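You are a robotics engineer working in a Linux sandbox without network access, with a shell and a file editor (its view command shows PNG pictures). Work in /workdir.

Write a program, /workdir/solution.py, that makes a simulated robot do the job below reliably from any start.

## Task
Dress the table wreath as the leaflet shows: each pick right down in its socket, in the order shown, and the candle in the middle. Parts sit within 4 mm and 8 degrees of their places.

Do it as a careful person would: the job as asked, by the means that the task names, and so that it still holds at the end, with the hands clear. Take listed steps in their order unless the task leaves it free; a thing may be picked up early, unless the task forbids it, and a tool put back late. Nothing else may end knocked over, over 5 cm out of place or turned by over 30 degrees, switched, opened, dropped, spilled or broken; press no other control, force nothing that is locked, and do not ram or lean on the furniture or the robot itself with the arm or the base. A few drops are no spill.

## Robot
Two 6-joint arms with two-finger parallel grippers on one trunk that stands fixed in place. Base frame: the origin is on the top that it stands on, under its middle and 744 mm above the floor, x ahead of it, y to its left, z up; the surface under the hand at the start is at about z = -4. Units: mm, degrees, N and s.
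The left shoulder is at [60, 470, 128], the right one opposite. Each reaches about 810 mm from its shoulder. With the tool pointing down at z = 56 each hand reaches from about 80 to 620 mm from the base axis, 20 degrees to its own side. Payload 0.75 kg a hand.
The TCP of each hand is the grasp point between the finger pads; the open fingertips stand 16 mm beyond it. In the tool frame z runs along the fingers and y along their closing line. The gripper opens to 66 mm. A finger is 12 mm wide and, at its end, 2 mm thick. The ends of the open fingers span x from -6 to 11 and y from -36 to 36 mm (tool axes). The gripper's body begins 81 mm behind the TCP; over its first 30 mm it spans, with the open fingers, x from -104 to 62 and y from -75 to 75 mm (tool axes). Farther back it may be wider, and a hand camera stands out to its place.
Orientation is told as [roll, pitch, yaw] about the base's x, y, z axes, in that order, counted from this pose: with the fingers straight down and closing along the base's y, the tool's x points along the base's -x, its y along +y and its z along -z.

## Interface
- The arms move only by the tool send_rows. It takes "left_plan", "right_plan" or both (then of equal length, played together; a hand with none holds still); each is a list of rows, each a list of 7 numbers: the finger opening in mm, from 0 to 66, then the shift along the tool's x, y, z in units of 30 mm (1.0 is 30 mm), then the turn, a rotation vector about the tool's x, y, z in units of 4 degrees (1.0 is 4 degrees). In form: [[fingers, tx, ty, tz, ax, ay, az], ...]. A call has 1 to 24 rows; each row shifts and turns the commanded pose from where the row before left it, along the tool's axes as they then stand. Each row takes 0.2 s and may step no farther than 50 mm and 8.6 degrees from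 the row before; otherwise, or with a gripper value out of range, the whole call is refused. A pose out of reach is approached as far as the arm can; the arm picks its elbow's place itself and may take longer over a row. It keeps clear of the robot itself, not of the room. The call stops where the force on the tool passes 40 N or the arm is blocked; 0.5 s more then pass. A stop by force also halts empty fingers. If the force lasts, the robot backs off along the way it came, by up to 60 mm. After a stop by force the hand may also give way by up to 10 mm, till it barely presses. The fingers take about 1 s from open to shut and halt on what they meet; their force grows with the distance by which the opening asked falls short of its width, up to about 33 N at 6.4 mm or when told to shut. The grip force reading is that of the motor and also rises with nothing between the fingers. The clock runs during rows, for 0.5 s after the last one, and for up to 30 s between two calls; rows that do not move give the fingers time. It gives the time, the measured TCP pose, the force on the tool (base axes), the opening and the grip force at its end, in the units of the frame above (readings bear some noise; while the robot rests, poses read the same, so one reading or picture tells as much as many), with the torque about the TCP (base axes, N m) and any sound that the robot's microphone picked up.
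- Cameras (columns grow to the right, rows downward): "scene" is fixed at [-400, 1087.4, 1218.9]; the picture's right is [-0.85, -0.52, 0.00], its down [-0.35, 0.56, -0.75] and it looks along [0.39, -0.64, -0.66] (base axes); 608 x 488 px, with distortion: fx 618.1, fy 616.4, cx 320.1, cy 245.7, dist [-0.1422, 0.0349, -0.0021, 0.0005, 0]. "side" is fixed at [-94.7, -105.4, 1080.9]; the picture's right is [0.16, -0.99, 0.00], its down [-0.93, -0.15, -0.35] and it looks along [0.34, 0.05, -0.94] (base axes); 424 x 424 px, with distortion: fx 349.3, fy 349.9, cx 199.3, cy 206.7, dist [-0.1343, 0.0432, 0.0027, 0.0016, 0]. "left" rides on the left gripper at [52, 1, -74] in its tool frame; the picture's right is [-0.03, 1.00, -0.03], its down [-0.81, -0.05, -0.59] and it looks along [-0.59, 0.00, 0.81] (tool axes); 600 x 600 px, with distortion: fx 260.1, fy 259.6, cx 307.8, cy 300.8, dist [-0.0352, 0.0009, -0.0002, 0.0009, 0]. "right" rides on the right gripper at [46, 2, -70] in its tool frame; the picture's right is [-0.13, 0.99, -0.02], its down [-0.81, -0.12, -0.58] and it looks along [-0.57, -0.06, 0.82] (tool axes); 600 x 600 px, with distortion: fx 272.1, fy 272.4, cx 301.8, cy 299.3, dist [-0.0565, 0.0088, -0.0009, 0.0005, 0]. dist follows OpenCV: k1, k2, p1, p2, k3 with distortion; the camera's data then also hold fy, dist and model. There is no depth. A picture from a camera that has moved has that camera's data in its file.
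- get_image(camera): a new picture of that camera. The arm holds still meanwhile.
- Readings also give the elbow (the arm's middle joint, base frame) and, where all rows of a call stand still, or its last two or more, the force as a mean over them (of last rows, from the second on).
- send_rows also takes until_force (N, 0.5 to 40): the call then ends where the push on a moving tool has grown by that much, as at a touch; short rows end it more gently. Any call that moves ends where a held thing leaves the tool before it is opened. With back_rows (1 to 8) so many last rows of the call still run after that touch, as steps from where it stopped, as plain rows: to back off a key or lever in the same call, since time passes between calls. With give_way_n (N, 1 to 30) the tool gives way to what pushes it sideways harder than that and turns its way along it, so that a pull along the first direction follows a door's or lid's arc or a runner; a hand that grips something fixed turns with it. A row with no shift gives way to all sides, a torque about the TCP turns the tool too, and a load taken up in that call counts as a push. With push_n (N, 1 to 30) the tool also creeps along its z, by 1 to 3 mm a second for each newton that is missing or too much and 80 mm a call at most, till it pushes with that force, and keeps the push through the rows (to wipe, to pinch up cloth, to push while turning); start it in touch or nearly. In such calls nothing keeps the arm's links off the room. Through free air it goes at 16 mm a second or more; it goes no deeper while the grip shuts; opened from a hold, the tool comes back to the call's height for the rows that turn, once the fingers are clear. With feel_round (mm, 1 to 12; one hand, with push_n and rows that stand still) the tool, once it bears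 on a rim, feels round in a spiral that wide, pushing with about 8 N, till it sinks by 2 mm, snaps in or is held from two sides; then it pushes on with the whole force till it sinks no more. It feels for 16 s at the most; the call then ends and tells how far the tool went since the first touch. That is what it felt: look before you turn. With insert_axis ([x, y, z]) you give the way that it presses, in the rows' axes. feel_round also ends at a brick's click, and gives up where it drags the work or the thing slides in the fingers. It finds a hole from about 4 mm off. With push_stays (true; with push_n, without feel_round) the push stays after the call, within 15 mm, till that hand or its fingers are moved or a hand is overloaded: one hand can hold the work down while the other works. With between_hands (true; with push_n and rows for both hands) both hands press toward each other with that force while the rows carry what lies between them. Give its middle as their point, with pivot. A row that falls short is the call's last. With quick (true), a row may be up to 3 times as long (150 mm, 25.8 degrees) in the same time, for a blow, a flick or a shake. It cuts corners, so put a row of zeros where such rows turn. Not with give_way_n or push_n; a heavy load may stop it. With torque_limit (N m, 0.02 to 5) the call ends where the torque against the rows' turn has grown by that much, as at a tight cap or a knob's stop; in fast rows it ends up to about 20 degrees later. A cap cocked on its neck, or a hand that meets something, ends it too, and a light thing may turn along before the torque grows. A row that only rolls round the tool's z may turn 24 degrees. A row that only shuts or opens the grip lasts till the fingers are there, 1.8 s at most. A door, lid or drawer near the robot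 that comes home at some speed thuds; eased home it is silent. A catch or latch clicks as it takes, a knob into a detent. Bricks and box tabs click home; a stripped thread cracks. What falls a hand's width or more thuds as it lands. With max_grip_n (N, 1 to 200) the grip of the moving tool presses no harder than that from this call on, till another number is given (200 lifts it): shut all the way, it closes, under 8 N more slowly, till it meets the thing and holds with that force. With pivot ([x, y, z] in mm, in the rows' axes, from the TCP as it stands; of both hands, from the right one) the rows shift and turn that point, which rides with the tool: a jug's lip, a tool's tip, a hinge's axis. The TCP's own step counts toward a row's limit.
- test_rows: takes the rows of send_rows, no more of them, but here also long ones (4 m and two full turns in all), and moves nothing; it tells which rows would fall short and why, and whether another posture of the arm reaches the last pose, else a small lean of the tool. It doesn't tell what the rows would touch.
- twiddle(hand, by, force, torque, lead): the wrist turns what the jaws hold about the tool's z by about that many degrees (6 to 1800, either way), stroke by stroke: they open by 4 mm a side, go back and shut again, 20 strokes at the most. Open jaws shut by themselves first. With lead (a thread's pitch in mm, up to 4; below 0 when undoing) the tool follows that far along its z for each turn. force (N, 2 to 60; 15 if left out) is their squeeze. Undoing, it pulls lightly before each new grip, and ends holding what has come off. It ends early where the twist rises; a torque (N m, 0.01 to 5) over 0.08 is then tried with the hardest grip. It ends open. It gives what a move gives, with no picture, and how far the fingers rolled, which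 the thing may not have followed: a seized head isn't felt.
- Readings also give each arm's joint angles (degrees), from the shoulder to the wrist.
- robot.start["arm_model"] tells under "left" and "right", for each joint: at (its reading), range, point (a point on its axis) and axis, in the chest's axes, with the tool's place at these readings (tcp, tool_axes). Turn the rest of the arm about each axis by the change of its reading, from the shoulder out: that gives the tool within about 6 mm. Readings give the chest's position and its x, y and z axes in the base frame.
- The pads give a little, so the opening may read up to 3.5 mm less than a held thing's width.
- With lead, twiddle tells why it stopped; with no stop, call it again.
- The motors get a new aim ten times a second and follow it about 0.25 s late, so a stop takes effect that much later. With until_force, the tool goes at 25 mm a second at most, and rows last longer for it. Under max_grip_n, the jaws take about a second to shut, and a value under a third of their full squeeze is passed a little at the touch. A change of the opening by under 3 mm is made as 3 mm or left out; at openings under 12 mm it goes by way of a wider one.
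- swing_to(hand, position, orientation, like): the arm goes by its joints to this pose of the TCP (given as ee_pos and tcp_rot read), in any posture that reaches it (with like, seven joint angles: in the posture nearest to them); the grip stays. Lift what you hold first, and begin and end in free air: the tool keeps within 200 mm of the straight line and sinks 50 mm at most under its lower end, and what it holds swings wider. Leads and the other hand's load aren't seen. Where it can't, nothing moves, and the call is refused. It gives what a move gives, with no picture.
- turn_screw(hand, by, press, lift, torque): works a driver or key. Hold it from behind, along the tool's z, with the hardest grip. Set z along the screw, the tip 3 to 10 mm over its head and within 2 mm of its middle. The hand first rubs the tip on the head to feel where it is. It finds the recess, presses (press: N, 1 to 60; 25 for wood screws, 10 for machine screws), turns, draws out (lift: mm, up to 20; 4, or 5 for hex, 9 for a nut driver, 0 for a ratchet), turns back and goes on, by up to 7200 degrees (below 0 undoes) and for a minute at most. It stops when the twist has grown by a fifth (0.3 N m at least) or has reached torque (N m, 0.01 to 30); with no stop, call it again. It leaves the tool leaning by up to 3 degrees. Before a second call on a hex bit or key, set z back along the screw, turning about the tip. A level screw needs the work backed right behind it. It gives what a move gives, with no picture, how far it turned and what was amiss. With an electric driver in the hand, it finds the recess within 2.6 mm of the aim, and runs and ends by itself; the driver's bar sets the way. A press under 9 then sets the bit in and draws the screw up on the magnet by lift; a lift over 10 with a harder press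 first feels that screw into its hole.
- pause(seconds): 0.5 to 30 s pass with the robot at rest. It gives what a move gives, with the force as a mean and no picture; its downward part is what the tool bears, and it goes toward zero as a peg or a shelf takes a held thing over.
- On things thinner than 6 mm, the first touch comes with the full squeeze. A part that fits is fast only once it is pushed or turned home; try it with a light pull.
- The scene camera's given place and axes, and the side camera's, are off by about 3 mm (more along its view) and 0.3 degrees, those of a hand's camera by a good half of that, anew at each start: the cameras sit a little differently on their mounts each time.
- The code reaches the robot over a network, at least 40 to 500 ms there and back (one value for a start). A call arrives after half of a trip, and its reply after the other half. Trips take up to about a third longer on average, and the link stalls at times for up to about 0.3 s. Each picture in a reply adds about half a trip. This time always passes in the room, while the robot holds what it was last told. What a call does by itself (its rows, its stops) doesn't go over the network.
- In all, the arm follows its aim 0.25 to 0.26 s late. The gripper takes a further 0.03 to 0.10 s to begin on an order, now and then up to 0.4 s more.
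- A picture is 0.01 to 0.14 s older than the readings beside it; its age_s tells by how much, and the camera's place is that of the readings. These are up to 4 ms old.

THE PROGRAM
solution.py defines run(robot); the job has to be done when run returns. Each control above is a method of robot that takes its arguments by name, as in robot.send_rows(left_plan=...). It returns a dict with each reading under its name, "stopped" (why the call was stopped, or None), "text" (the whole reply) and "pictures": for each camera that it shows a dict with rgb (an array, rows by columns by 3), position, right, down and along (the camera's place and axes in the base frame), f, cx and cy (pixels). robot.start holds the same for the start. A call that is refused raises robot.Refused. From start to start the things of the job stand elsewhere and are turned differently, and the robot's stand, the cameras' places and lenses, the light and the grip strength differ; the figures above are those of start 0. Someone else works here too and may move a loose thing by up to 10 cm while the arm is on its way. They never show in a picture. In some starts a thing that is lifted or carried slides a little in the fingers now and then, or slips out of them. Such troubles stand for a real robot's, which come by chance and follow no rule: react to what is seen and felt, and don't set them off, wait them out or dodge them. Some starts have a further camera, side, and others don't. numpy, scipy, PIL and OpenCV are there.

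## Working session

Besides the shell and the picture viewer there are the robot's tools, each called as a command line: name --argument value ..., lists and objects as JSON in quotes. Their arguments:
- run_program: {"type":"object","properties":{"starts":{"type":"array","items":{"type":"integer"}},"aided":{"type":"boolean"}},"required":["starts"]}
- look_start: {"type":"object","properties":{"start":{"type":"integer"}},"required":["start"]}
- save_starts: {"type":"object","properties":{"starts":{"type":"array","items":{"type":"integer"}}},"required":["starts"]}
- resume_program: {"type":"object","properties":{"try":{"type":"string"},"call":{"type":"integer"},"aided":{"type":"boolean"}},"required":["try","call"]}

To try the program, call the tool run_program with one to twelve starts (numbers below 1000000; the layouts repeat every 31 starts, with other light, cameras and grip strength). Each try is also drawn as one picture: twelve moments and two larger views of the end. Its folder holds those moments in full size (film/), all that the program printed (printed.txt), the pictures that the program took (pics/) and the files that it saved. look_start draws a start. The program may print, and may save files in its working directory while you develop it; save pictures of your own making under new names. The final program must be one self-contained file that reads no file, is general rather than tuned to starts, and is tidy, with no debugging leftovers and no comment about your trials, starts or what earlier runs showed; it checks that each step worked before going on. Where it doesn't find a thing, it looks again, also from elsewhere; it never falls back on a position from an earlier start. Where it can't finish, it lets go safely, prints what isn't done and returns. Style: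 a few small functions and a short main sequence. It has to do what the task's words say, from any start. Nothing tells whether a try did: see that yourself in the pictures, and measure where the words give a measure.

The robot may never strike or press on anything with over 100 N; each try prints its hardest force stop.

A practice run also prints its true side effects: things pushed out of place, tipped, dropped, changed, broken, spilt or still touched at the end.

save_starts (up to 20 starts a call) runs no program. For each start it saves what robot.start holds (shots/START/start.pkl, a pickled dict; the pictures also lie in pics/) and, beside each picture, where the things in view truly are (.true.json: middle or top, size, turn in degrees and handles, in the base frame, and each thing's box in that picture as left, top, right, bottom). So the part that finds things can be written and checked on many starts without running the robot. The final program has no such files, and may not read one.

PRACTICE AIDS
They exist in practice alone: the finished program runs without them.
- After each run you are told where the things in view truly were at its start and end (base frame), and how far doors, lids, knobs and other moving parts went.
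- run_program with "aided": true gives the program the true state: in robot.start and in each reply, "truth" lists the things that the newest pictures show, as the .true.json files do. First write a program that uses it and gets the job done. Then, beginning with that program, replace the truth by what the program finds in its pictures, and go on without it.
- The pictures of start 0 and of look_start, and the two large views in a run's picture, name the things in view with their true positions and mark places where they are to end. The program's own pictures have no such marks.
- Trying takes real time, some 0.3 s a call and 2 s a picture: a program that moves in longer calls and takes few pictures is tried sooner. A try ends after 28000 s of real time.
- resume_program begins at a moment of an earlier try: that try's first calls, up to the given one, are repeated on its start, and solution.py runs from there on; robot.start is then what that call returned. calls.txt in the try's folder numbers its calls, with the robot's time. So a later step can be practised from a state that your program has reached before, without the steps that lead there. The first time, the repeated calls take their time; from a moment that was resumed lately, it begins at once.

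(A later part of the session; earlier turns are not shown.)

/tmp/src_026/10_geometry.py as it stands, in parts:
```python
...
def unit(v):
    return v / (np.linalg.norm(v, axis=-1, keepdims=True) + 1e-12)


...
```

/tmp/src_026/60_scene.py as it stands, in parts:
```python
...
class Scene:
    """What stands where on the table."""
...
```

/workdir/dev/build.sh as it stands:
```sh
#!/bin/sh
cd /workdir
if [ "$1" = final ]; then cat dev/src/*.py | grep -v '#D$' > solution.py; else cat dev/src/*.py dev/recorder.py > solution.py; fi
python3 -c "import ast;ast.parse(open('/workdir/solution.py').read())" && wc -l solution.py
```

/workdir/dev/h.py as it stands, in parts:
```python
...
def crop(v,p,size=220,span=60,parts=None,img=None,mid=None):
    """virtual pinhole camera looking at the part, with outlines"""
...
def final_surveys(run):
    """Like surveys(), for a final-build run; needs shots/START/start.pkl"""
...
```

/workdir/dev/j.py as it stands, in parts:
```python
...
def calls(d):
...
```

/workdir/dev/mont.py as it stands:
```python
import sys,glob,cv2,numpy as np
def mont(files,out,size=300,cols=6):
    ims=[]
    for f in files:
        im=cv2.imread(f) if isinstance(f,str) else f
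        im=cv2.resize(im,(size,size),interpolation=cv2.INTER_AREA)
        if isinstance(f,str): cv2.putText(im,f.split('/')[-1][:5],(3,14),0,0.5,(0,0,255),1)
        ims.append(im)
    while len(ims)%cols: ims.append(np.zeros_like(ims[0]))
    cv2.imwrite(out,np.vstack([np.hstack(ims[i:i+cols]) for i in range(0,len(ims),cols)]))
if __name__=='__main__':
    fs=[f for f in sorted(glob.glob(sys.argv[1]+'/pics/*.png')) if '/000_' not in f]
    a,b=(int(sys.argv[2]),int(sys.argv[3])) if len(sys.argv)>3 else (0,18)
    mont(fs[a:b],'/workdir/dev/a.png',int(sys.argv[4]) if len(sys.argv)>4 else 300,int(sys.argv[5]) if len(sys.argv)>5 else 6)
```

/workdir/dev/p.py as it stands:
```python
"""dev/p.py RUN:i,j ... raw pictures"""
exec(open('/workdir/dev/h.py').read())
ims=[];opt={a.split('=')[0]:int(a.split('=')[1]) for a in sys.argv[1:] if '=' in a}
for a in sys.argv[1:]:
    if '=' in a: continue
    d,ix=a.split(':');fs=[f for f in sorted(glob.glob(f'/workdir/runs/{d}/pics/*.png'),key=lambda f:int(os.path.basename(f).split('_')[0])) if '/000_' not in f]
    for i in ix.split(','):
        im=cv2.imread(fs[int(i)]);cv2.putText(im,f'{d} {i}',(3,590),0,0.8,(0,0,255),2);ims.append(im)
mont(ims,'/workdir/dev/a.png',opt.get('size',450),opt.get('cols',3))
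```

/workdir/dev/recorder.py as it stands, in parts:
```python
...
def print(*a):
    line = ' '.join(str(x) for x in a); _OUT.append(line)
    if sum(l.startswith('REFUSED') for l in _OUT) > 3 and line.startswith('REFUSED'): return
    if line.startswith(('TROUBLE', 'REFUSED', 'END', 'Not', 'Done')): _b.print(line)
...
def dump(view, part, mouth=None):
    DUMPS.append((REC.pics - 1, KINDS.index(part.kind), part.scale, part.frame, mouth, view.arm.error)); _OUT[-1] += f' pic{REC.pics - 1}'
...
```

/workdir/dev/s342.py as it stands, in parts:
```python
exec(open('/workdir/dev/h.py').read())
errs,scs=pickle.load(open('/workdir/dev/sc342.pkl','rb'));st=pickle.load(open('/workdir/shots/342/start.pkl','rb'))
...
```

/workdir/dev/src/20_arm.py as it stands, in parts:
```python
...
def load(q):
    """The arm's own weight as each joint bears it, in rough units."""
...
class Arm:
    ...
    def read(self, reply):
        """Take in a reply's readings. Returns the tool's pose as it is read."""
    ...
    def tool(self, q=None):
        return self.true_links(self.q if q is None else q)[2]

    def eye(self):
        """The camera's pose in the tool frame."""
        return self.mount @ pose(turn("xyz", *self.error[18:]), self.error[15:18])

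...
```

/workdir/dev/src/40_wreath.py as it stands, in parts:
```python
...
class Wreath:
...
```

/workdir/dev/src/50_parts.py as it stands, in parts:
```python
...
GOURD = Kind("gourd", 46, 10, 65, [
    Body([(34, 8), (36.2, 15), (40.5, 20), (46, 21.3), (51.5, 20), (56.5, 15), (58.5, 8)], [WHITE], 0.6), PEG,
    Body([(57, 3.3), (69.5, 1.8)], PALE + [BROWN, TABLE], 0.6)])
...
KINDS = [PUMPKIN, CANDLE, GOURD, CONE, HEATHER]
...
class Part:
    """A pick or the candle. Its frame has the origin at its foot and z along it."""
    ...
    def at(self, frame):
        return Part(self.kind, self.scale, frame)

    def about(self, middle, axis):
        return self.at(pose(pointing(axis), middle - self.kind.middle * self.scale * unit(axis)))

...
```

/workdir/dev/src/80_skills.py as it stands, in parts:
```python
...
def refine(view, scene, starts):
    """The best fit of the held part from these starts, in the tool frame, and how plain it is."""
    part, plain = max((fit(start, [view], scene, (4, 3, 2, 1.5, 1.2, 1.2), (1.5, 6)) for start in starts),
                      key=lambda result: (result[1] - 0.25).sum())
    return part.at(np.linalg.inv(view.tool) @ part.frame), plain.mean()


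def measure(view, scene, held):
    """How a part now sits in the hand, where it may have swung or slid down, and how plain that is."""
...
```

```bash
cd /workdir && python3 dev/p.py 043_start375:109,110,111,112,123,124,167,168,209,210,213,214 size=360 cols=4
```

```text
(no output)
```

View /workdir/dev/a.png

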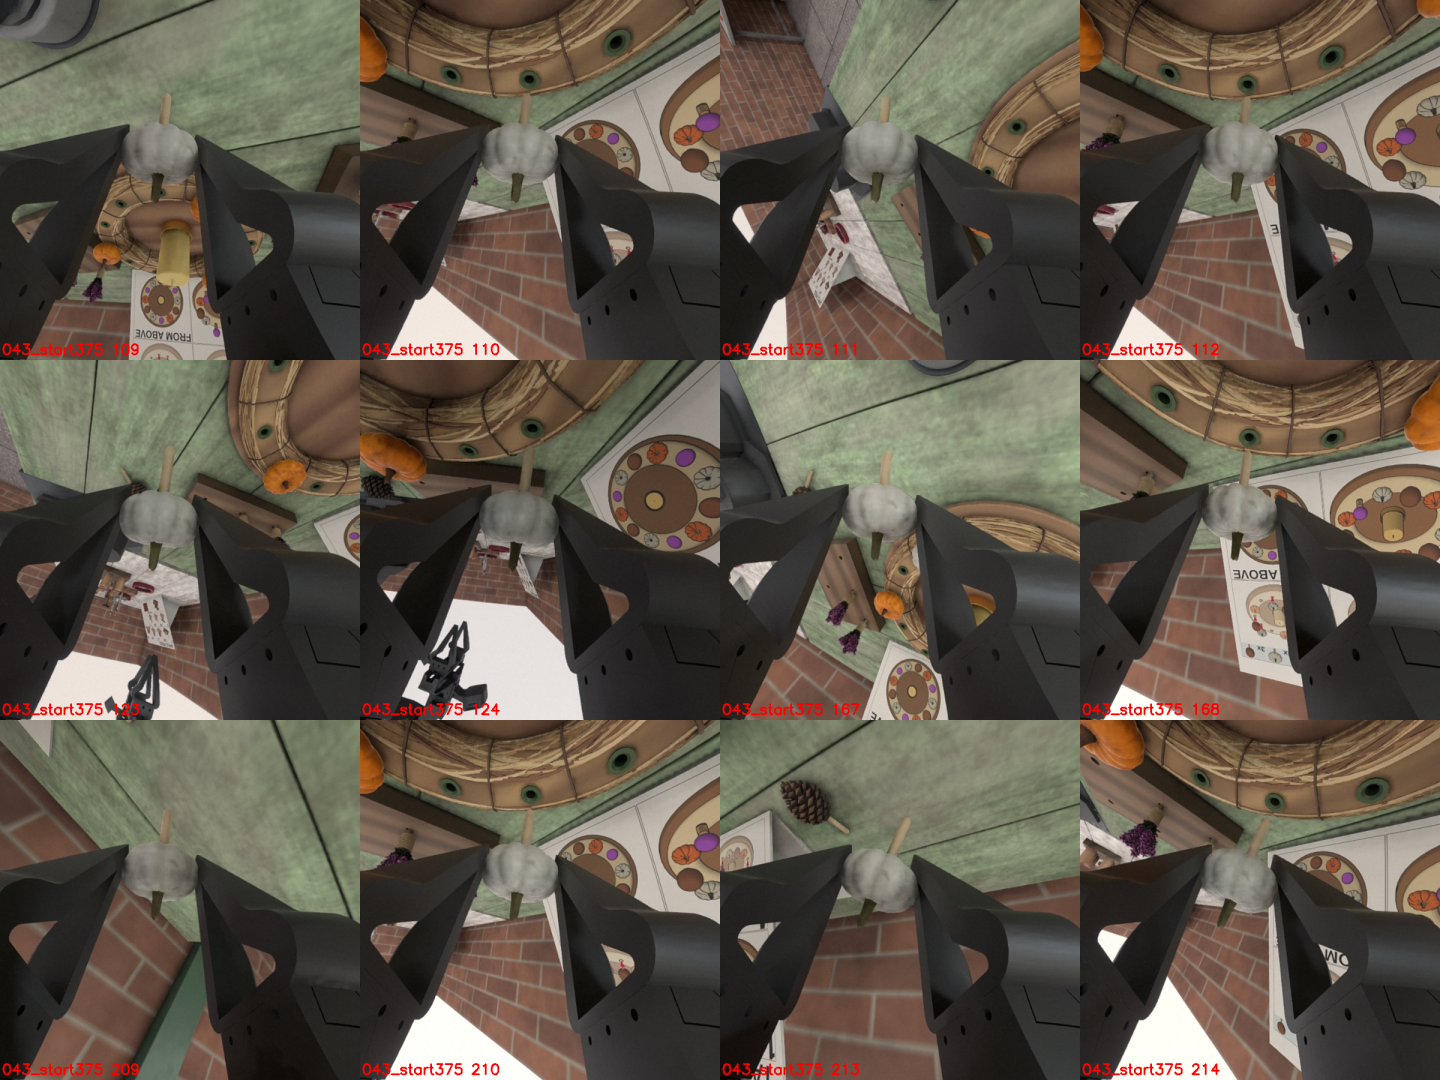

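```bash
cd /workdir && cat dev/src/30_view.py dev/src/60_scene.py
```

```text
# ---------------------------------------------------------------- pictures

# Mean and spread of log(red / green), log(blue / green) and log(red). The table's colour is taken against its own
# median, and all others against white paper.
TABLE, WOOD, STRAW, ORANGE, WHITE, BROWN, PURPLE, GREY, YELLOW = range(9)
COLOURS = np.float32([(0.0, 0.02, -0.1, 0.05, 0.06, 0.35), (0.13, -0.12, -0.61, 0.06, 0.06, 0.22),
                      (0.12, -0.28, -0.28, 0.07, 0.06, 0.28), (0.48, -1.05, -0.23, 0.13, 0.18, 0.35),
                      (0.0, -0.01, -0.2, 0.03, 0.04, 0.3), (0.18, -0.09, -1.53, 0.09, 0.08, 0.27),
                      (0.52, 0.41, -1.13, 0.15, 0.11, 0.4), (-0.03, 0.08, -1.38, 0.05, 0.07, 0.4),
                      (0.1, -0.6, -0.13, 0.07, 0.18, 0.3)])
# Sections of a finger: tool z, thickness, least and greatest tool x.
FINGER = np.array([(-75, 27, -33, 25), (-45, 27, -33, 25), (-20, 18, -22, 17), (0, 9, -13, 12), (16, 2, -6, 8)])


class View:
    """A picture from a hand's camera, with the joint readings at which it was taken."""

    def __init__(self, arm, picture):
        self.arm, self.rgb = arm, np.ascontiguousarray(picture["rgb"], np.uint8)
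        self.q = inverse(shifted(camera_pose(picture) @ np.linalg.inv(arm.mount), -arm.shoulder))
        self.focal, self.centre = np.array([picture["f"], picture["fy"]]), np.array([picture["cx"], picture["cy"]])
        self.lens = np.array(picture["dist"], float)
        self.place()
        self.clear = np.ones(self.rgb.shape[:2], np.uint8)
        finger = np.array([(x, arm.opening / 2 + y, z) for z, thick, *xs in FINGER for x in xs for y in (0, thick + 2)])
        for side in (1, -1):
            pixels = self.project(carry(self.tool, finger * [1.1, side, 1.05]))[0]
            cv2.fillConvexPoly(self.clear, cv2.convexHull(np.int32(np.clip(pixels, -9999, 9999))), 0)

    def place(self):
        """Work out where the picture was taken from, by the arm's present calibration."""
        self.tool = self.arm.tool(self.q)
        camera = self.tool @ self.arm.eye()
        self.axes, self.eye = camera[:3, :3], camera[:3, 3]

    def distort(self, xy):
        k1, k2, p1, p2, k3 = self.lens
        r2 = np.minimum((xy * xy).sum(-1, keepdims=True), 5)
        return xy * (1 + r2 * (k1 + r2 * (k2 + r2 * k3)) + 2 * xy @ [[p2], [p1]]) + r2 * [p2, p1]

    def project(self, points):
        """Pixels of points in the base frame, and the pixels that a millimetre spans there."""
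        local = (points - self.eye) @ self.axes
        depth = np.maximum(local[..., 2:], 1)
        return self.distort(local[..., :2] / depth) * self.focal + self.centre, self.focal[0] / depth[..., 0]

    def sample(self, image, points):
        """What an image the size of this picture holds at a table (rows x columns x 3) of points."""
        return np.float32(cv2.remap(image, np.float32(self.project(points)[0]), None, cv2.INTER_LINEAR))

    def tint(self, points):
        """The picture's colours at a table of points, with shading counting less than hue."""
        rgb = self.sample(self.rgb, points)
        return rgb - 0.65 * rgb.mean(-1, keepdims=True)

    def hues(self, table):
        """The picture's colours, in the terms of COLOURS, against those of the table, which is at this height."""
        logs = np.log(cv2.GaussianBlur(np.float32(self.rgb), (0, 0), 1.0) + 4)
        ground = patch(np.array([300, 0, table]), 500, 8)[28:88]
        seen = self.sample(logs, ground)[self.sample(self.clear, ground) > 0.999]
        green = seen @ [-0.5, 1, -0.5]
        if self.arm.cast is None:
            self.arm.cast = np.median(seen[green > 0.6 * np.percentile(green, 90)], axis=0)
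        seen = seen[((seen - self.arm.cast) @ [[0.5, 1], [-1, -1], [0.5, 0]] < [0.05, 0.1]).all(-1)]
        logs -= np.median(np.vstack([seen, np.tile(self.arm.cast, (100, 1))]), axis=0)
        return logs @ np.float32([[1, 0, 1], [-1, -1, 0], [0, 1, 0]])

    def classify(self, table):
        """Share each pixel out among the colours."""
        means = COLOURS[:, :3] + np.outer(np.arange(len(COLOURS)) != TABLE, self.arm.white)
        hues = self.hues(table)
        hues[..., 1] = np.maximum(hues[..., 1], means[ORANGE, 1])
        odds = np.dstack([(1 + np.square((hues - mean) / spread).sum(-1) / 8) ** -5.5
                          for mean, spread in zip(means, COLOURS[:, 3:])])
        self.colour = np.uint8(255 * odds * (self.clear / (odds.sum(-1) + 1e-4))[..., None])
        return self


def balance(views, table, paper):
    """Learn how white looks against the table from points on paper, and sort the views' colours by that."""
    seen = np.vstack([view.sample(view.hues(table), paper)[view.sample(view.clear, paper) > 0.999] for view in views])
    for view in views:
        view.arm.white = np.median(seen[seen[:, 2] > np.median(seen[:, 2])], axis=0)
        view.classify(table)
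    print("  white", views[0].arm.white)  #D


def contrast(a, b):
    """How clearly two tints differ, from 0 to 1."""
    return np.minimum(8 * length(a - b) / (length(a + b) + 20), 1)


def vote(views, points):
    """The share of each colour in what the views show at a table of points."""
    total = 0
    for view in views:
        nearness = np.minimum(350 / length(points - view.eye), 1) ** 3
        total = total + view.sample(view.colour, points) * np.float32(nearness[..., None])
    return total / (total.sum(-1, keepdims=True) + 100)


# ---------------------------------------------------------------- the scene

CELL = 5
HOLDER = np.array([206, 136, 27])
WREATH_PROFILE = [(27, CUP_TOP), (28, BOARD), (84, BOARD), (86, 38), (98, SOCKET_TOP), (122, SOCKET_TOP), (134, 38),
                  (136, BOARD), (BOARD_RADIUS, BOARD), (BOARD_RADIUS + 1, 0)]
# Where the left hand looks from (x, y, z, heading, lean); the right hand mirrors it.
SURVEY = np.array([(300, 370, 330, -90, 0), (420, 380, 280, -40, 0), (380, 260, 310, 0, 8), (320, 280, 300, 70, 0),
                   (170, 220, 330, 10, 0), (250, 80, 220, -20, 18), (300, 50, 230, -65, 0), (370, 90, 220, -135, 18),
                   (290, 160, 300, -90, 0), (140, 210, 290, -175, 0), (30, 220, 290, -80, 0)])


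def best_boxes(score, ground, size, bearings, count):
    """Frames of the boxes of this size that hold the most score, with the least round them."""
    cells = patch(0, CELL * (max(size) // 8 + 4), CELL)
    fits = []
    for angle in bearings:
        beyond = (abs(cells @ turn("z", angle))[..., :2] - np.divide(size, 2)).max(-1)
        box, rim = beyond < 0, abs(beyond - 8) < 8
        fits.append(cv2.filter2D(score, -1, box / box.sum() - 0.6 * rim / rim.sum(), borderType=cv2.BORDER_CONSTANT))
    fits, frames = np.array(fits), []
    for _ in range(count):
        k, i, j = np.unravel_index(fits.argmax(), fits.shape)
        frames.append(pose(turn("z", bearings[k]), ground[i, j]))
        fits[:, length(ground - ground[i, j]) < max(size)] = -1
    return frames


class Scene:
    """What stands where on the table."""

    def __init__(self, wreath, views, last_seen=()):
        self.wreath, self.scale, self.table = wreath, wreath.scale, wreath.table
        ground = patch(np.array([320, 0, self.table]), 640, CELL)[36:-36]
        low = vote(views, ground)
        green = np.uint8(gaussian_filter(low[..., TABLE], 2) > 0.6)
        top = cv2.fillConvexPoly(green, cv2.convexHull(cv2.findNonZero(green)), 1)
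        away = length((ground - wreath.middle)[..., :2]) > 150 * self.scale
        paper = (low[..., WHITE] + 0.7 * low[..., PALE].sum(-1) - low[..., TABLE]) * top
        paper[ground[..., 0] < wreath.middle[0] + 50] = -1
        leaflet, = best_boxes(paper * away, ground, (70, 420), np.arange(-30, 31, 2), 1)
        wall = ground[(cv2.dilate(top, None) > top) & (ground[..., 0] > leaflet[0, 3])]
        tent = leaflet_points(leaflet, views)
        self.fixtures = np.vstack([tent, robot_points({view.arm for view in views})]
                                  + [wall[::3] + z * UP for z in range(0, 600, 20)])
        top = (cv2.erode(top, np.ones((7, 7))) > 0) & (cKDTree(tent[:, :2]).query(ground[..., :2])[0] > 14)
        balance(views, self.table, tent[None, :len(tent) // 2])
        high = vote(views, ground + HOLDER[2] * self.scale * UP)
        wood = (1 - high[..., TABLE] - high[..., GREY] + high[..., WOOD]) * top * away
        self.holders = best_boxes(wood, ground, HOLDER[:2] * self.scale, np.arange(0, 180, 3), 2)
        self.parts = search(views, self, ground, top, last_seen)
        self.bare = ground[cv2.erode(np.uint8(gaussian_filter(low[..., TABLE], 1) > 0.6), np.ones((11, 11))) > 0]

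    def surface(self, points):
        """The height of the table, holder or wreath under these points."""
        radius = length((points - self.wreath.middle)[..., :2]) / self.scale
        height = np.interp(radius, *np.transpose(WREATH_PROFILE))
        for holder in self.holders:
            inside = (abs((points - holder[:3, 3]) @ holder[:3, :2]) < HOLDER[:2] * self.scale / 2 + 2).all(-1)
            height = np.where(inside, HOLDER[2], height)
        return self.table + height * self.scale

    def obstacles(self, but=None):
        """A search tree of points on everything that stands on the table, but for one part."""
        ground = patch(self.wreath.middle * [1, 1, 0], 560, 4).reshape(-1, 3)
        ground[:, 2] = self.surface(ground)
        return cKDTree(np.vstack([ground[ground[:, 2] > self.table + 1], self.fixtures]
                                 + [part.cloud() for part in self.parts if part is not but]))

    def place_of(self, part):
        """The number of the place in which a part sits as the leaflet shows, or None."""
        gaps = length(self.wreath.seats + part.kind.middle * self.scale * UP - part.middle)
        number = gaps.argmin()
        sunk = abs(part.foot[2] - self.wreath.seats[number, 2]) < 4.5
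        return number if PATTERN[number] is part.kind and gaps[number] < 14 and sunk and part.axis[2] > 0.94 else None

    def empty(self, kind):
        taken = [self.place_of(part) for part in self.parts]
        return [number for number, wanted in enumerate(PATTERN) if wanted is kind and number not in taken]

    def missing(self):
        """The kinds that still have empty places, in the leaflet's order."""
        return [kind for kind in KINDS if self.empty(kind)]

    def loose(self, kind):
        return [part for part in self.parts if part.kind is kind and self.place_of(part) is None]


def leaflet_points(frame, views):
    """Points on the leaflet, a paper tent whose front foot runs along the near side of a box's frame."""
    across = np.arange(-260, 261, 2)
    beyond = across[vote(views, carry(frame, grid([-32], across, [15]))[None])[0, :, TABLE] > 0.6]
    right, left = beyond[beyond < -160].max(initial=-260), beyond[beyond > 160].min(initial=260)
    half = 0.235 * (left - right)
    tent = grid(np.linspace(-half, half, 81), np.linspace(right - 4, left + 4, 50), [0])
    return carry(frame, tent + [half - 39, 0, 0] + 2.8 * (half - abs(tent[:, :1])) * UP)


def robot_points(arms):
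    """Points on the robot's mast and the arms' bases."""
    mast = lathe([(z, np.interp(z, [35, 40, 200, 300], [54, 40, 40, 70])) for z in range(0, 700, 10)])
    base = np.vstack([lathe([(z, 66) for z in range(10, 170, 10)]),
                      grid(np.arange(-190, 103, 4), np.arange(-100, 101, 4), [10])])
    return np.vstack([mast] + [base + arm.shoulder * [1, 1, 0] for arm in arms])


def distinct(found, least):
    """Of pairs of a part and its plainness, the parts that are at least so plain: the plainest first, each once."""
    parts = []
    for part, plain in sorted(found, key=lambda result: -result[1]):
        if plain > least and all(length(part.middle - other.middle) > 28 for other in parts):
            parts.append(part)
    return parts


def search(views, scene, ground, allowed, last_seen):
    """The parts that the views show: where they were last seen, or anywhere over the allowed ground."""
    places = np.float32([ground + height * UP for height in range(12, 112, CELL)])
    shares = np.array([np.float16(vote(views, layer)) for layer in places])
    heights, parts = places[..., 2] - scene.surface(ground), []
    for kind in KINDS:
        share = np.float32(shares[..., kind.bodies[0].colours])
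        share = share.sum(-1) ** 3 + share[..., -1] ** 3
        width = 2.4 if kind is CANDLE else 1.6
        score = gaussian_filter(share, width) - gaussian_filter(share, (width, 5, 5))
        score *= allowed & (heights > 8) & (heights < kind.middle * scene.scale + 15)
        model = Part(kind, scene.scale, pose(np.eye(3), scene.wreath.seats[CUP]))
        guesses = [part for part in last_seen if part.kind is kind] + [model] * (kind is CANDLE)
        found = [recognise(guess, views, scene) for guess in guesses]
        while len(found) < 16 and len(distinct(found, 0.55)) < PATTERN.count(kind):
            place = places[np.unravel_index(score.argmax(), score.shape)]
            found.append(recognise(model.about(place, UP), views, scene))
            score[length((places - place) * [1, 1, 0.6]) < 32] = 0
        print("  found", kind.name, [(p.middle.round().tolist(), int(angle_between(p.axis, UP)), round(float(b), 2)) for p, b in found if p in distinct(found, 0.25)])  #D
        parts += distinct(found, 0.28)[:PATTERN.count(kind)]
    return parts


def survey(arms, before):
    """Look the table over with both hands. With no scene from before, calibrate them too."""
    views = []
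    for arm in arms:
        arm.grip(OPEN)
        jitter = RANDOM.uniform(-1, 1, SURVEY.shape) * [15, 15, 0, 10, 0]
        for x, y, z, heading, lean in (SURVEY + jitter) * [1, arm.side, 1, arm.side, 1]:
            arm.sweep(np.clip(arm.joints(leaning((x, y, z), heading, lean)), *JOINT_RANGE))
            views.append(arm.look())
        arm.sweep(REST)
    wreath = before.wreath if before else calibrate(views)
    for view in views:
        view.place()
        view.classify(wreath.table)
    return Scene(refind(wreath, views), views, before.parts) if before else Scene(face_front(wreath, views), views)
```

```bash
cd /workdir && cat > dev/t43.py <<'E'
exec(open('/workdir/dev/h.py').read())
arms,W,S,view=final_surveys('043_start375');print(S,W.scale,[a.error[15:] for a in arms])
out=[]
for s in S[:1]+S[2:5]:
    vs=[view(i) for i in range(s,s+22)];sc=Scene(W,vs);out.append((sc.wreath.values,sc.fixtures,sc.holders,[(KINDS.index(p.kind),p.scale,p.frame) for p in sc.parts],sc.bare,arms[0].white))
pickle.dump(out,open('/workdir/dev/sc375.pkl','wb'))
E
python3 dev/t43.py; grep -n -A8 "def note_held" dev/recorder.py
```

```text
grain -110.4882
[0, 50, 77, 126, 184, 269] 0.9760146276969583 [array([-2.25,  0.33, -0.83, -0.05,  0.07,  0.09]), array([-1.73, -1.75,  0.67,  0.14, -0.16, -0.09])]
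  white [0.12 0.16 0.41]
  found pumpkin [([382.0, -314.0, 46.0], 2, 0.88), ([309.0, -313.0, 46.0], 3, 0.89), ([259.0, -428.0, 43.0], 5, 0.71)]
  found candle [([154.0, -174.0, 38.0], 0, 0.91)]
  found gourd [([295.0, 224.0, 46.0], 1, 0.83), ([387.0, 279.0, 46.0], 1, 0.83), ([279.0, 411.0, 43.0], 2, 0.54)]
  found pine cone [([119.0, -285.0, 18.0], 77, 0.76), ([365.0, 202.0, 56.0], 3, 0.56), ([568.0, 251.0, 17.0], 76, 0.73)]
  found heather [([317.0, -232.0, 78.0], 7, 0.68), ([385.0, -231.0, 77.0], 4, 0.64), ([404.0, 131.0, 20.0], 98, 0.62)]
  white [0.12 0.16 0.4 ]
  found pumpkin [([244.0, 56.0, 62.0], 2, 0.81), ([422.0, 5.0, 62.0], 3, 0.82), ([290.0, -127.0, 62.0], 2, 0.83)]
  found candle [([107.0, -161.0, 38.0], 0, 0.93)]
  found gourd [([295.0, 224.0, 47.0], 1, 0.83), ([387.0, 279.0, 47.0], 1, 0.82), ([279.0, 411.0, 44.0], 3, 0.47)]
  found pine cone [([119.0, -285.0, 19.0], 76, 0.83), ([365.0, 202.0, 57.0], 4, 0.58), ([568.0, 251.0, 17.0], 75, 0.72)]
  found heather [([316.0, -231.0, 77.0], 6, 0.67), ([385.0, -231.0, 77.0], 3, 0.67), ([404.0, 132.0, 20.0], 98, 0.62)]
  white [0.12 0.16 0.4 ]
  found pumpkin [([243.0, 56.0, 62.0], 1, 0.81), ([290.0, -127.0, 62.0], 2, 0.82), ([422.0, 5.0, 62.0], 1, 0.81)]
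  found candle [([318.0, -23.0, 57.0], 0, 0.66)]
  found gourd [([295.0, 224.0, 47.0], 0, 0.82), ([155.0, 218.0, 19.0], 62, 0.68), ([387.0, 279.0, 47.0], 1, 0.81)]
  found pine cone [([119.0, -285.0, 19.0], 77, 0.84), ([365.0, 203.0, 56.0], 6, 0.57), ([567.0, 251.0, 18.0], 76, 0.78)]
  found heather [([317.0, -232.0, 77.0], 7, 0.68), ([386.0, -231.0, 77.0], 4, 0.65), ([404.0, 132.0, 19.0], 99, 0.62)]
  white [0.12 0.16 0.41]
  found pumpkin [([290.0, -127.0, 62.0], 0, 0.82), ([244.0, 56.0, 62.0], 3, 0.81), ([422.0, 5.0, 62.0], 2, 0.82)]
  found candle [([318.0, -23.0, 57.0], 0, 0.65)]
  found gourd [([215.0, -50.0, 63.0], 0, 0.79), ([346.0, 80.0, 62.0], 4, 0.78), ([462.0, 427.0, 19.0], 66, 0.69)]
  found pine cone [([119.0, -285.0, 19.0], 77, 0.85), ([365.0, 203.0, 58.0], 4, 0.59), ([568.0, 251.0, 17.0], 76, 0.72)]
  found heather [([317.0, -231.0, 77.0], 6, 0.63), ([385.0, -231.0, 77.0], 4, 0.65), ([404.0, 132.0, 20.0], 98, 0.6)]
24:def note_held(view, now, plain):
25-    print("      held", now.middle, now.foot, "moved", now.foot - view.arm.held.foot, round(plain, 2)); dump(view, now.at(view.tool @ now.frame))
26-_measure = measure
27-def measure(view, scene, held):
28-    r = _measure(view, scene, held); note_held(view, *r); return r
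29-class _Recorder:
30-    def __init__(s, robot):
31-        s._r = robot; s.start = robot.start; s.Refused = robot.Refused; s.log = [('start', {}, s._strip(robot.start))]; s.pics = 0; s.truth = robot.start.get('truth')
32-    def _strip(s, o):
```

```bash
cd /workdir && cat > dev/s375.py <<'E'
exec(open('/workdir/dev/h.py').read())
arms,W,S,view0=final_surveys('043_start375')
w,fx,ho,ps,bare,white=pickle.load(open('/workdir/dev/sc375.pkl','rb'))[1];sc=Scene.__new__(Scene);sc.wreath=Wreath(w);sc.scale,sc.table=sc.wreath.scale,sc.wreath.table
sc.fixtures,sc.holders,sc.bare=fx,ho,bare;sc.parts=[Part(KINDS[k],s,f) for k,s,f in ps]
for a in arms: a.white=white
def view(i,op=41):
    global OPEN
    OPEN=op;v=view0(i);OPEN=62.;return v
a=arms[0]
E
cat > dev/t44.py <<'E'
exec(open('/workdir/dev/s375.py').read())
ims=[]
for first,n in((109,8),(167,4),(209,3)):
  a.held=Part(GOURD,sc.scale,np.eye(4)).about(np.array([0,0,1.]),unit(np.array([-.55,0,-.83])))
  for i in range(first,first+2*n,2):
    v=view(i);h,p=measure(v,sc,a.held);a.held=h
    u=view(i+1);now,p2=refine(u,sc,[h.at(u.tool@h.frame)])
    print(i,h.middle,h.foot,round(p,2),'|',now.middle-h.middle,now.foot-h.foot,round(p2,2))
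    if i<first+4: ims+=[crop(v,h.at(v.tool@h.frame),360,45),crop(u,h.at(u.tool@h.frame),360,45,[h.at(u.tool@h.frame),now.at(u.tool@now.frame)])]
mont(ims,'/workdir/dev/a.png',360,4)
E
python3 dev/t44.py
```

```text
109 [-0.09  0.24  1.83] [20.29 -0.58 41.83] 0.67 | [-0.24 -0.03 -0.06] [ 0.3  -0.14 -0.34] 0.62
111 [-0.22  0.19  1.97] [17.79 -0.65 43.08] 0.64 | [-0.02 -0.05 -0.2 ] [ 0.84  0.07 -0.58] 0.64
113 [-0.31  0.12  1.9 ] [17.88 -0.64 42.94] 0.66 | [ 0.01  0.   -0.14] [ 0.65 -0.01 -0.43] 0.62
115 [-0.34  0.21  1.98] [17.98 -0.65 42.96] 0.59 | [-0.5  -0.04 -0.68] [ 1.56 -0.16 -1.67] 0.6
117 [-1.43  0.25  2.03] [20.41 -0.8  41.25] 0.63 | [ 0.17 -0.09 -0.77] [ 0.25 -0.07 -0.81] 0.67
119 [-0.71  0.43 -0.94] [23.63  0.89 36.78] 0.63 | [ 0.17 -0.23 -0.1 ] [-0.45 -0.36  0.29] 0.69
121 [-0.78  0.26 -1.41] [24.82  1.07 35.46] 0.64 | [-0.01 -0.11 -0.26] [ 0.   -0.1  -0.27] 0.64
123 [-0.71  0.19 -2.11] [26.92  0.91 33.28] 0.71 | [-0.17  0.03 -0.26] [ 0.13 -0.2  -0.49] 0.6
167 [-1.11  0.09  4.07] [21.96 -0.56 42.58] 0.59 | [ 0.64 -0.03 -0.1 ] [ 1.93  0.12 -0.9 ] 0.65
169 [-1.63 -0.07  5.05] [21.91 -0.46 43.27] 0.69 | [ 0.03 -0.05  0.03] [-0.05  0.05  0.09] 0.64
171 [-1.74 -0.05  5.59] [21.58 -0.41 43.95] 0.62 | [ 0.03 -0.02 -0.17] [ 0.06  0.07 -0.18] 0.65
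173 [-2.    0.03  5.45] [22.73 -0.23 42.93] 0.66 | [ 0.17  0.   -0.34] [ 0.    0.15 -0.23] 0.66
209 [-0.53  0.02  5.09] [22.97 -0.49 43.34] 0.61 | [-0.17  0.2  -0.86] [ 0.31  1.68 -1.16] 0.63
211 [-2.85  0.26  4.17] [22.61  6.45 40.62] 0.55 | [-0.13 -0.01 -1.18] [-0.13  1.73 -1.52] 0.63
213 [-4.56  0.53  4.46] [20.11 12.44 40.02] 0.51 | [ 0.12 -0.22 -0.5 ] [ 0.38 -0.29 -0.66] 0.56
```

View /workdir/dev/a.png

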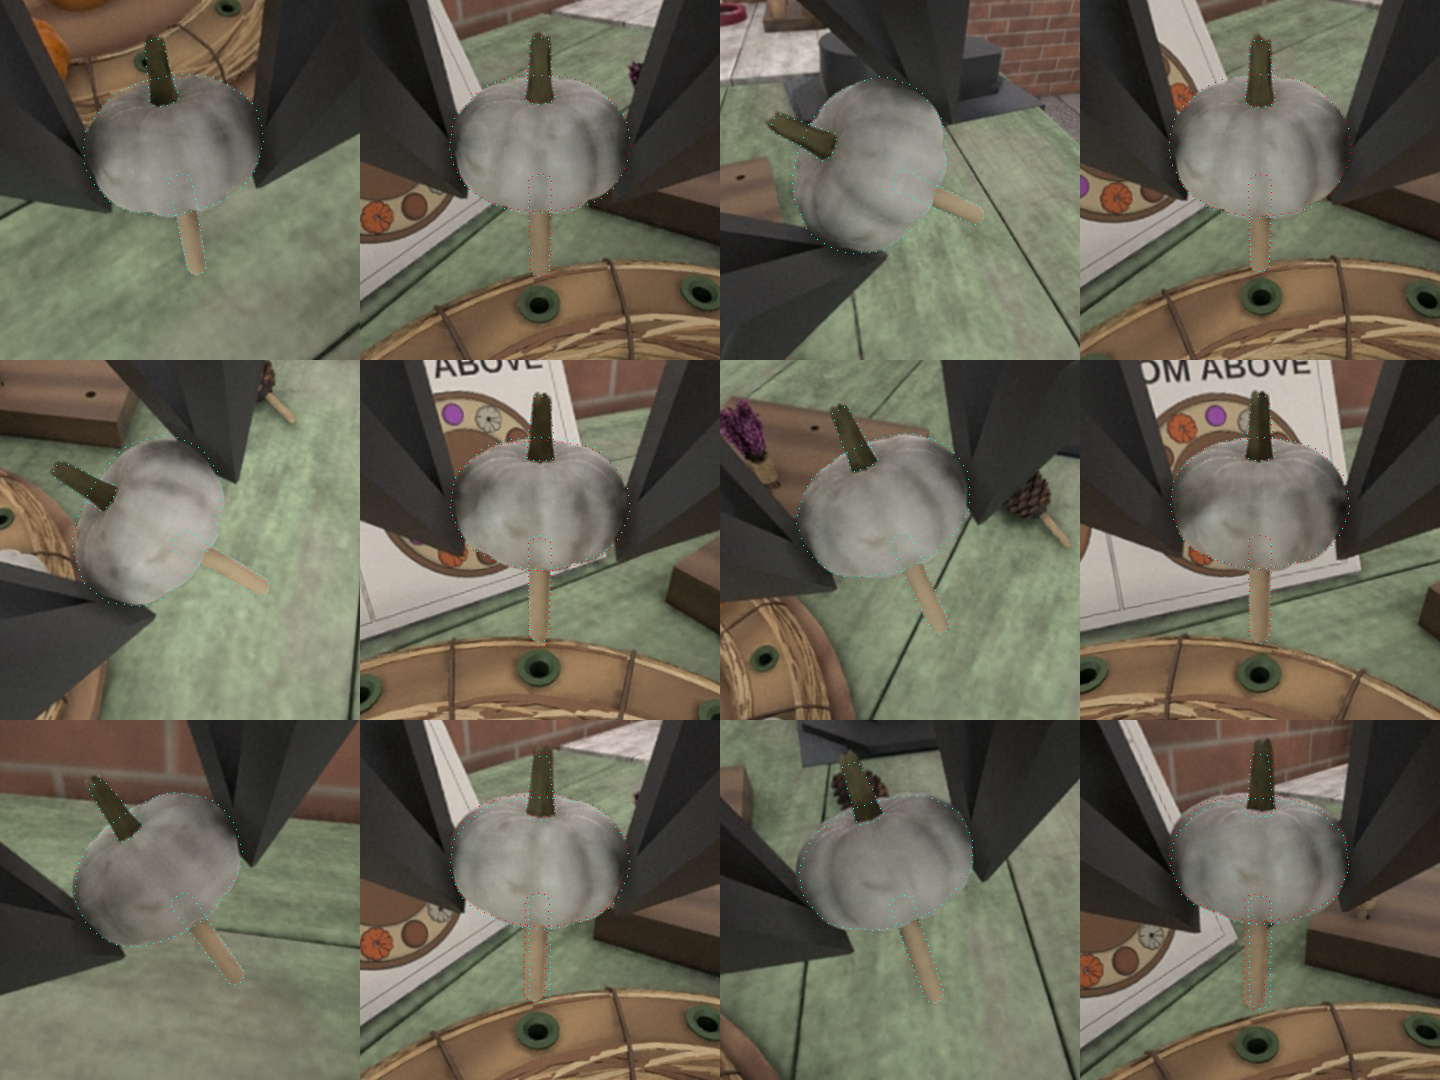

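```bash
cd /workdir && python3 - <<'E'
C=[l.split() for l in open('runs/043_start375/calls.txt')];k=-1;s=''
for c in C:
    n=' '.join(c[3:])
    if 'get_image' in n:
        k+=1
        if 109<k<127 or 167<k<184 or 209<k<217 or 151<k<154 or 158<k<163: print(k-1,s,end=' | ' if k%2==0 else '\n')
        s=''
    else: s+='s' if 'swing' in n else 'R'
E
cat dev/src/40_wreath.py | sed -n 1,200p
```

```text
109 Rsssss | 110 ssssssssssRRs
111 Rsssss | 112 ssssssRRs
113 Rsssss | 114 sssssssssRRs
115 Rsssss | 116 sssssssssssRRRs
117 RRsssss | 118 ssssssssssRRs
119 Rsssss | 120 sssssssssRRRs
121 Rsssss | 122 sssssssssRRs
123 Rsssss | 124 sssssssssssRRRRsssssssRR
125 RsRRs | 151 Rsssss | 152 sssssssssssss
158 Rsssss
159 sssssssssRRs | 160 Rsssss
161 ssssssssssssss | 167 Rsssss | 168 sssssssssRRs
169 Rsssss | 170 ssssssRRs
171 Rsssss | 172 sssssssssssRRs
173 Rsssss | 174 sssssssssRRs
175 Rsssss | 176 ssssssssssRRRs
177 RRsssss | 178 ssssssssssssRRs
179 Rsssss | 180 ssssssssssRRs
181 Rsssss | 182 ssssssssssRRRRsssssssRR
209 RRsssss | 210 ssssssssssRRRs
211 RRsssss | 212 ssssssssssRRRs
213 RRsssss | 214 sssssssssssss
215 RR | 

# ---------------------------------------------------------------- the wreath, and calibration on its sockets

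RING, BOARD_RADIUS, SOCKET_TOP, CUP_TOP, BOARD = 110.0, 145.0, 50.0, 37.0, 20.5
CUP = 12  # the sockets are places 0 to 11, counted anticlockwise


class Wreath:
    def __init__(self, values):
        self.values = np.array(values, float)
        self.middle, self.phase, self.scale = self.values[:3], self.values[3], self.values[4] / RING
        self.sockets = self.middle + self.values[4] * level(self.phase + 30 * np.arange(12))
        self.table = self.middle[2] - SOCKET_TOP * self.scale
        self.mouths = np.vstack([self.sockets, self.middle - (SOCKET_TOP - CUP_TOP) * self.scale * UP])
        self.seats = self.mouths * [1, 1, 0] + (self.table + BOARD * self.scale) * UP

    def moved(self, shift, angle):
        return Wreath(self.values + np.r_[shift[:2], 0, angle, 0])


def socket_spots(view, middle, reach):
    """Places level with a middle, and within reach of it, that look like empty sockets: dark green discs."""
    points = patch(middle, reach)
    flat = view.sample(view.rgb, points)
    green = np.log((flat[..., 1] + 28) / (flat[..., 0] + 20))  # the black bore counts as green as the rim
    disc = np.float32(np.clip((8.5 - length(patch(0, 11))) / 2.5, 0, 1))
    likeness = np.pad(cv2.matchTemplate(green, disc, cv2.TM_CCOEFF_NORMED), 11)
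    greener = cv2.filter2D(green, -1, disc / disc.sum() - (1 - disc) / (1 - disc).sum())
    spots = []
    for i, j in np.argwhere((likeness == cv2.dilate(likeness, np.ones((9, 9)))) & (likeness > 0.8) & (greener > 0.11)):
        before, after = likeness[[i - 1, i], [j, j - 1]], likeness[[i + 1, i], [j, j + 1]]
        spots.append(points[i, j] + np.r_[(after - before) / (4 * likeness[i, j] - 2 * (before + after) + 1e-9), 0])
    return np.reshape(spots, (-1, 3))


def match_sockets(spots, wreath, within):
    """The numbers of the sockets that have a spot within so many mm, and those spots."""
    gaps = length(wreath.sockets[:, None] - spots)
    numbers, chosen = np.nonzero(gaps == gaps.min(1, keepdims=True, initial=within))
    return numbers, spots[chosen]


def sight_sockets(view, wreath, within=7):
    numbers, spots = match_sockets(socket_spots(view, wreath.middle, 140 + within), wreath, within)
    return view, numbers, view.project(spots)[0]


def guess_wreath(view):
    """The ring of twelve that takes in most of a picture's socket-like spots, or None."""
    spots = socket_spots(view, np.array([350, 0, SOCKET_TOP]), 340)
    flat = spots @ [1, 1j, 0]
    spokes = (flat[:, None] - flat) / (np.exp(2j * np.pi / 3) - 1)
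    rings = [Wreath([middle.real, middle.imag, SOCKET_TOP, np.angle(spoke, deg=True), abs(spoke)])
             for middle, spoke in zip((flat - spokes).ravel(), spokes.ravel()) if 0.75 < abs(spoke) / RING < 1.3]
    counts = [len(match_sockets(spots, ring, 12)[0]) for ring in rings]
    return rings[np.argmax(counts)] if max(counts, default=0) >= 6 else None


def adjust(wreath, sightings):
    """Fit the wreath and the errors of the arms to sightings of sockets: (view, numbers, pixels)."""
    arms = list(dict.fromkeys(view.arm for view, _, _ in sightings))

    def misfit(x):
        for arm, error in zip(arms, x[5:].reshape(len(arms), -1)):
            arm.error = error * Arm.ERROR_SIZES
        for view, _, _ in sightings:
            view.place()
        sockets = Wreath(x[:5]).sockets
        off = np.concatenate([view.project(sockets[numbers])[0] - pixels for view, numbers, pixels in sightings])
        return np.r_[(off / 0.5 / (1 + length(off)[:, None] ** 2) ** 0.35).ravel(), x[5:]]

    x = least_squares(misfit, np.r_[wreath.values, np.ravel([arm.error / Arm.ERROR_SIZES for arm in arms])],
                      max_nfev=30).x
    misfit(x)
    return Wreath(x[:5])


def combine(guesses, within):
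    """Fit one wreath to pairs of a view and the wreath as that view puts it."""
    middle = np.median([ring.middle for _, ring in guesses], axis=0)
    wreath = min((ring for _, ring in guesses), key=lambda ring: length(ring.middle - middle))
    sightings = []
    for view, ring in guesses:
        view.place()
        _, numbers, pixels = sight_sockets(view, ring, within)
        if len(numbers) >= 4 and length(ring.middle - wreath.middle) < 80:
            sightings.append((view, (numbers + round((ring.phase - wreath.phase) / 30)) % 12, pixels))
    if len(sightings) < 2:
        raise Trouble("the sockets are not seen")
    return adjust(wreath, sightings)


def calibrate(views):
    """Find the wreath, and calibrate the arms on it: first each by itself, then both together."""
    rings = {}
    for arm in dict.fromkeys(view.arm for view in views):
        guesses = [(view, ring) for view in views if view.arm is arm and (ring := guess_wreath(view))]
        if len(guesses) < 2:
            raise Trouble("the wreath is not seen")
        rings[arm] = combine(guesses, 12)
    return combine([(view, rings[view.arm]) for view in views], 7)


def face_front(wreath, views):
    """The wreath with its first socket on the right, where the board's grain runs out."""
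    points = patch(wreath.seats[CUP], 75, 2)
    board = abs(length(points - wreath.seats[CUP]) - 55) < 15
    grain = 0
    for view in views:
        if view.sample(view.clear, points).min() > 0.9:
            shades = np.log(view.sample(view.rgb, points).sum(-1) + 10)
            along_x, along_y = np.gradient(gaussian_filter(shades, 1.5))
            grain += ((along_x + 1j * along_y)[board] ** 2).sum()
    right = np.angle(grain, deg=True) / 2 - 90
    print("grain", right)  #D
    return wreath.moved([0, 0], 30 * round((right - wreath.phase) / 30))


def follow(wreath, view, within):
    """The wreath as a view has it, going by the empty sockets in sight and most by the nearest."""
    spots = socket_spots(view, wreath.middle, 140 + within)
    if len(spots) == 0:
        return wreath
    numbers, spots = match_sockets(spots, wreath, within)
    if len(numbers) == 0:
        raise Trouble("the wreath is not where it was")
    weights = (100 / length(spots - view.eye)) ** 6
    spokes, gaps = wreath.sockets[numbers] - wreath.middle, spots - wreath.sockets[numbers]
    spoke, gap = np.average(spokes, 0, weights), np.average(gaps, 0, weights)
    angle = weights @ np.cross(spokes - spoke, gaps - gap)[:, 2] / (weights @ length(spokes - spoke) ** 2 + 30)
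    print("      follow", numbers, gap, round(np.degrees(angle), 2), length(gaps - gap - angle * np.cross(UP, spokes - spoke)))  #D
    return wreath.moved(gap - angle * np.cross(UP, spoke), np.degrees(angle))


def refind(wreath, views):
    """The wreath as new views have it, when it may have been moved and be partly dressed."""
    ground = patch(wreath.seats[CUP] - 10 * UP, 300, 2)
    outside = length(patch(0, 180, 2)) - BOARD_RADIUS * wreath.scale
    score = cv2.filter2D(np.minimum(vote(views, ground)[..., TABLE], 0.3), -1, np.sign(outside) * (abs(outside) < 12))
    wreath = wreath.moved(ground[np.unravel_index(score.argmax(), score.shape)] - wreath.middle, 0)
    spokes = np.vstack([socket_spots(view, wreath.middle, 145) for view in views]) - wreath.middle
    spokes = spokes[abs(length(spokes) - RING * wreath.scale) < 8]
    turned = np.angle(2 + np.exp(12j * np.radians(bearing(spokes) - wreath.phase)).sum(), deg=True) / 12
    return wreath.moved([0, 0], turned)
```

```bash
cd /workdir && sh dev/build.sh
```

```text
1321 solution.py
```

run_program --starts '[375,400]'

```text
start 375: the program ran to its end; ended at 2248 s after 1312 calls; force stops 0; side effects: none; picture: runs/045_start375/film.png
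truly, at the start (base frame, mm): straw wreath middle [321.0, -18.0, 24.0], turned -105.0 degrees; pumpkin pick middle [264.0, -425.0, 32.0], turned 79.0 degrees; pine cone pick middle [112.0, -273.0, 15.0], turned 45.0 degrees; gourd pick middle [387.0, 284.0, 37.0], turned 42.0 degrees; heather pick middle [387.0, -229.0, 50.0], turned 48.0 degrees; pumpkin pick middle [313.0, -309.0, 35.0], turned 66.0 degrees; pine cone pick middle [366.0, 209.0, 44.0], turned 64.0 degrees; gourd pick middle [279.0, 415.0, 33.0], turned -109.0 degrees; heather pick middle [386.0, 158.0, 24.0], turned -168.0 degrees; pumpkin pick middle [386.0, -309.0, 35.0], turned 58.0 degrees; pine cone pick middle [582.0, 258.0, 15.0], turned -91.0 degrees; gourd pick middle [295.0, 228.0, 37.0], turned -18.0 degrees; heather pick middle [316.0, -228.0, 50.0], turned -19.0 degrees; pillar candle middle [157.0, -171.0, 39.0], turned 109.0 degrees; pick holder middle [313.0, -269.0, 13.0], turned -90.0 degrees; pick holder middle [377.0, 246.0, 13.0], turned -106.0 degrees
truly, at the end (base frame, mm): straw wreath middle [321.0, -18.0, 24.0], turned -105.0 degrees; pumpkin pick middle [246.0, 58.0, 51.0], turned 81.0 degrees; pine cone pick middle [348.0, -122.0, 60.0], turned -113.0 degrees; gourd pick middle [396.0, -95.0, 53.0], turned 70.0 degrees; heather pick middle [423.0, -46.0, 65.0], turned 0.0 degrees; pumpkin pick middle [425.0, 9.0, 51.0], turned 167.0 degrees; pine cone pick middle [217.0, 10.0, 60.0], turned -105.0 degrees; gourd pick middle [217.0, -45.0, 53.0], turned 62.0 degrees; heather pick middle [246.0, -94.0, 65.0], turned 68.0 degrees; pumpkin pick middle [292.0, -123.0, 51.0], turned 121.0 degrees; pine cone pick middle [398.0, 57.0, 60.0], turned 59.0 degrees; gourd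 pick middle [349.0, 85.0, 53.0], turned -54.0 degrees; heather pick middle [292.0, 84.0, 65.0], turned 1.0 degrees; pillar candle middle [321.0, -19.0, 58.0], turned 30.0 degrees; pick holder middle [314.0, -269.0, 13.0], turned -90.0 degrees; pick holder middle [376.0, 246.0, 13.0], turned -106.0 degrees
Done: the wreath is dressed.

start 400: the program ran to its end; ended at 1763 s after 1087 calls; force stops 0; side effects: none; picture: runs/045_start400/film.png
truly, at the start (base frame, mm): straw wreath middle [387.0, 83.0, 17.0], turned -85.0 degrees; pumpkin pick middle [137.0, 338.0, 24.0], turned -144.0 degrees; pine cone pick middle [317.0, -332.0, 36.0], turned -117.0 degrees; gourd pick middle [379.0, 268.0, 30.0], turned -80.0 degrees; heather pick middle [516.0, -134.0, 4.0], turned 18.0 degrees; pumpkin pick middle [445.0, 349.0, 28.0], turned -99.0 degrees; pine cone pick middle [374.0, 344.0, 36.0], turned 32.0 degrees; gourd pick middle [243.0, -247.0, 26.0], turned 84.0 degrees; heather pick middle [450.0, 276.0, 42.0], turned -166.0 degrees; pumpkin pick middle [527.0, -233.0, 24.0], turned 76.0 degrees; pine cone pick middle [372.0, -287.0, 36.0], turned 159.0 degrees; gourd pick middle [201.0, 263.0, 26.0], turned 72.0 degrees; heather pick middle [324.0, -231.0, 42.0], turned 29.0 degrees; pillar candle middle [181.0, -362.0, 31.0], turned -172.0 degrees; pick holder middle [348.0, -257.0, 6.0], turned -51.0 degrees; pick holder middle [376.0, 306.0, 6.0], turned -86.0 degrees
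truly, at the end (base frame, mm): straw wreath middle [387.0, 83.0, 17.0], turned -85.0 degrees; pumpkin pick middle [292.0, 128.0, 43.0], turned -75.0 degrees; pine cone pick middle [283.0, 74.0, 51.0], turned -103.0 degrees; gourd pick middle [377.0, 187.0, 45.0], turned -78.0 degrees; heather pick middle [326.0, 169.0, 57.0], turned 94.0 degrees; pumpkin pick middle [472.0, 144.0, 43.0], turned -60.0 degrees; pine cone pick middle [430.0, 178.0, 51.0], turned 123.0 degrees; gourd pick middle [303.0, 23.0, 45.0], turned -131.0 degrees; heather pick middle [491.0, 93.0, 57.0], turned -154.0 degrees; pumpkin pick middle [397.0, -21.0, 43.0], turned 7.0 degrees; pine cone pick middle [447.0, -1.0, 51.0], turned 66.0 degrees; gourd pick middle [482.0, 39.0, 45.0], turned -48.0 degrees; heather pick middle [345.0, -11.0, 57.0], turned -89.0 degrees; pillar candle middle [387.0, 83.0, 50.0], turned 65.0 degrees; pick holder middle [376.0, 306.0, 6.0], turned -86.0 degrees; pick holder middle [352.0, -255.0, 6.0], turned -53.0 degrees
Done: the wreath is dressed.
```

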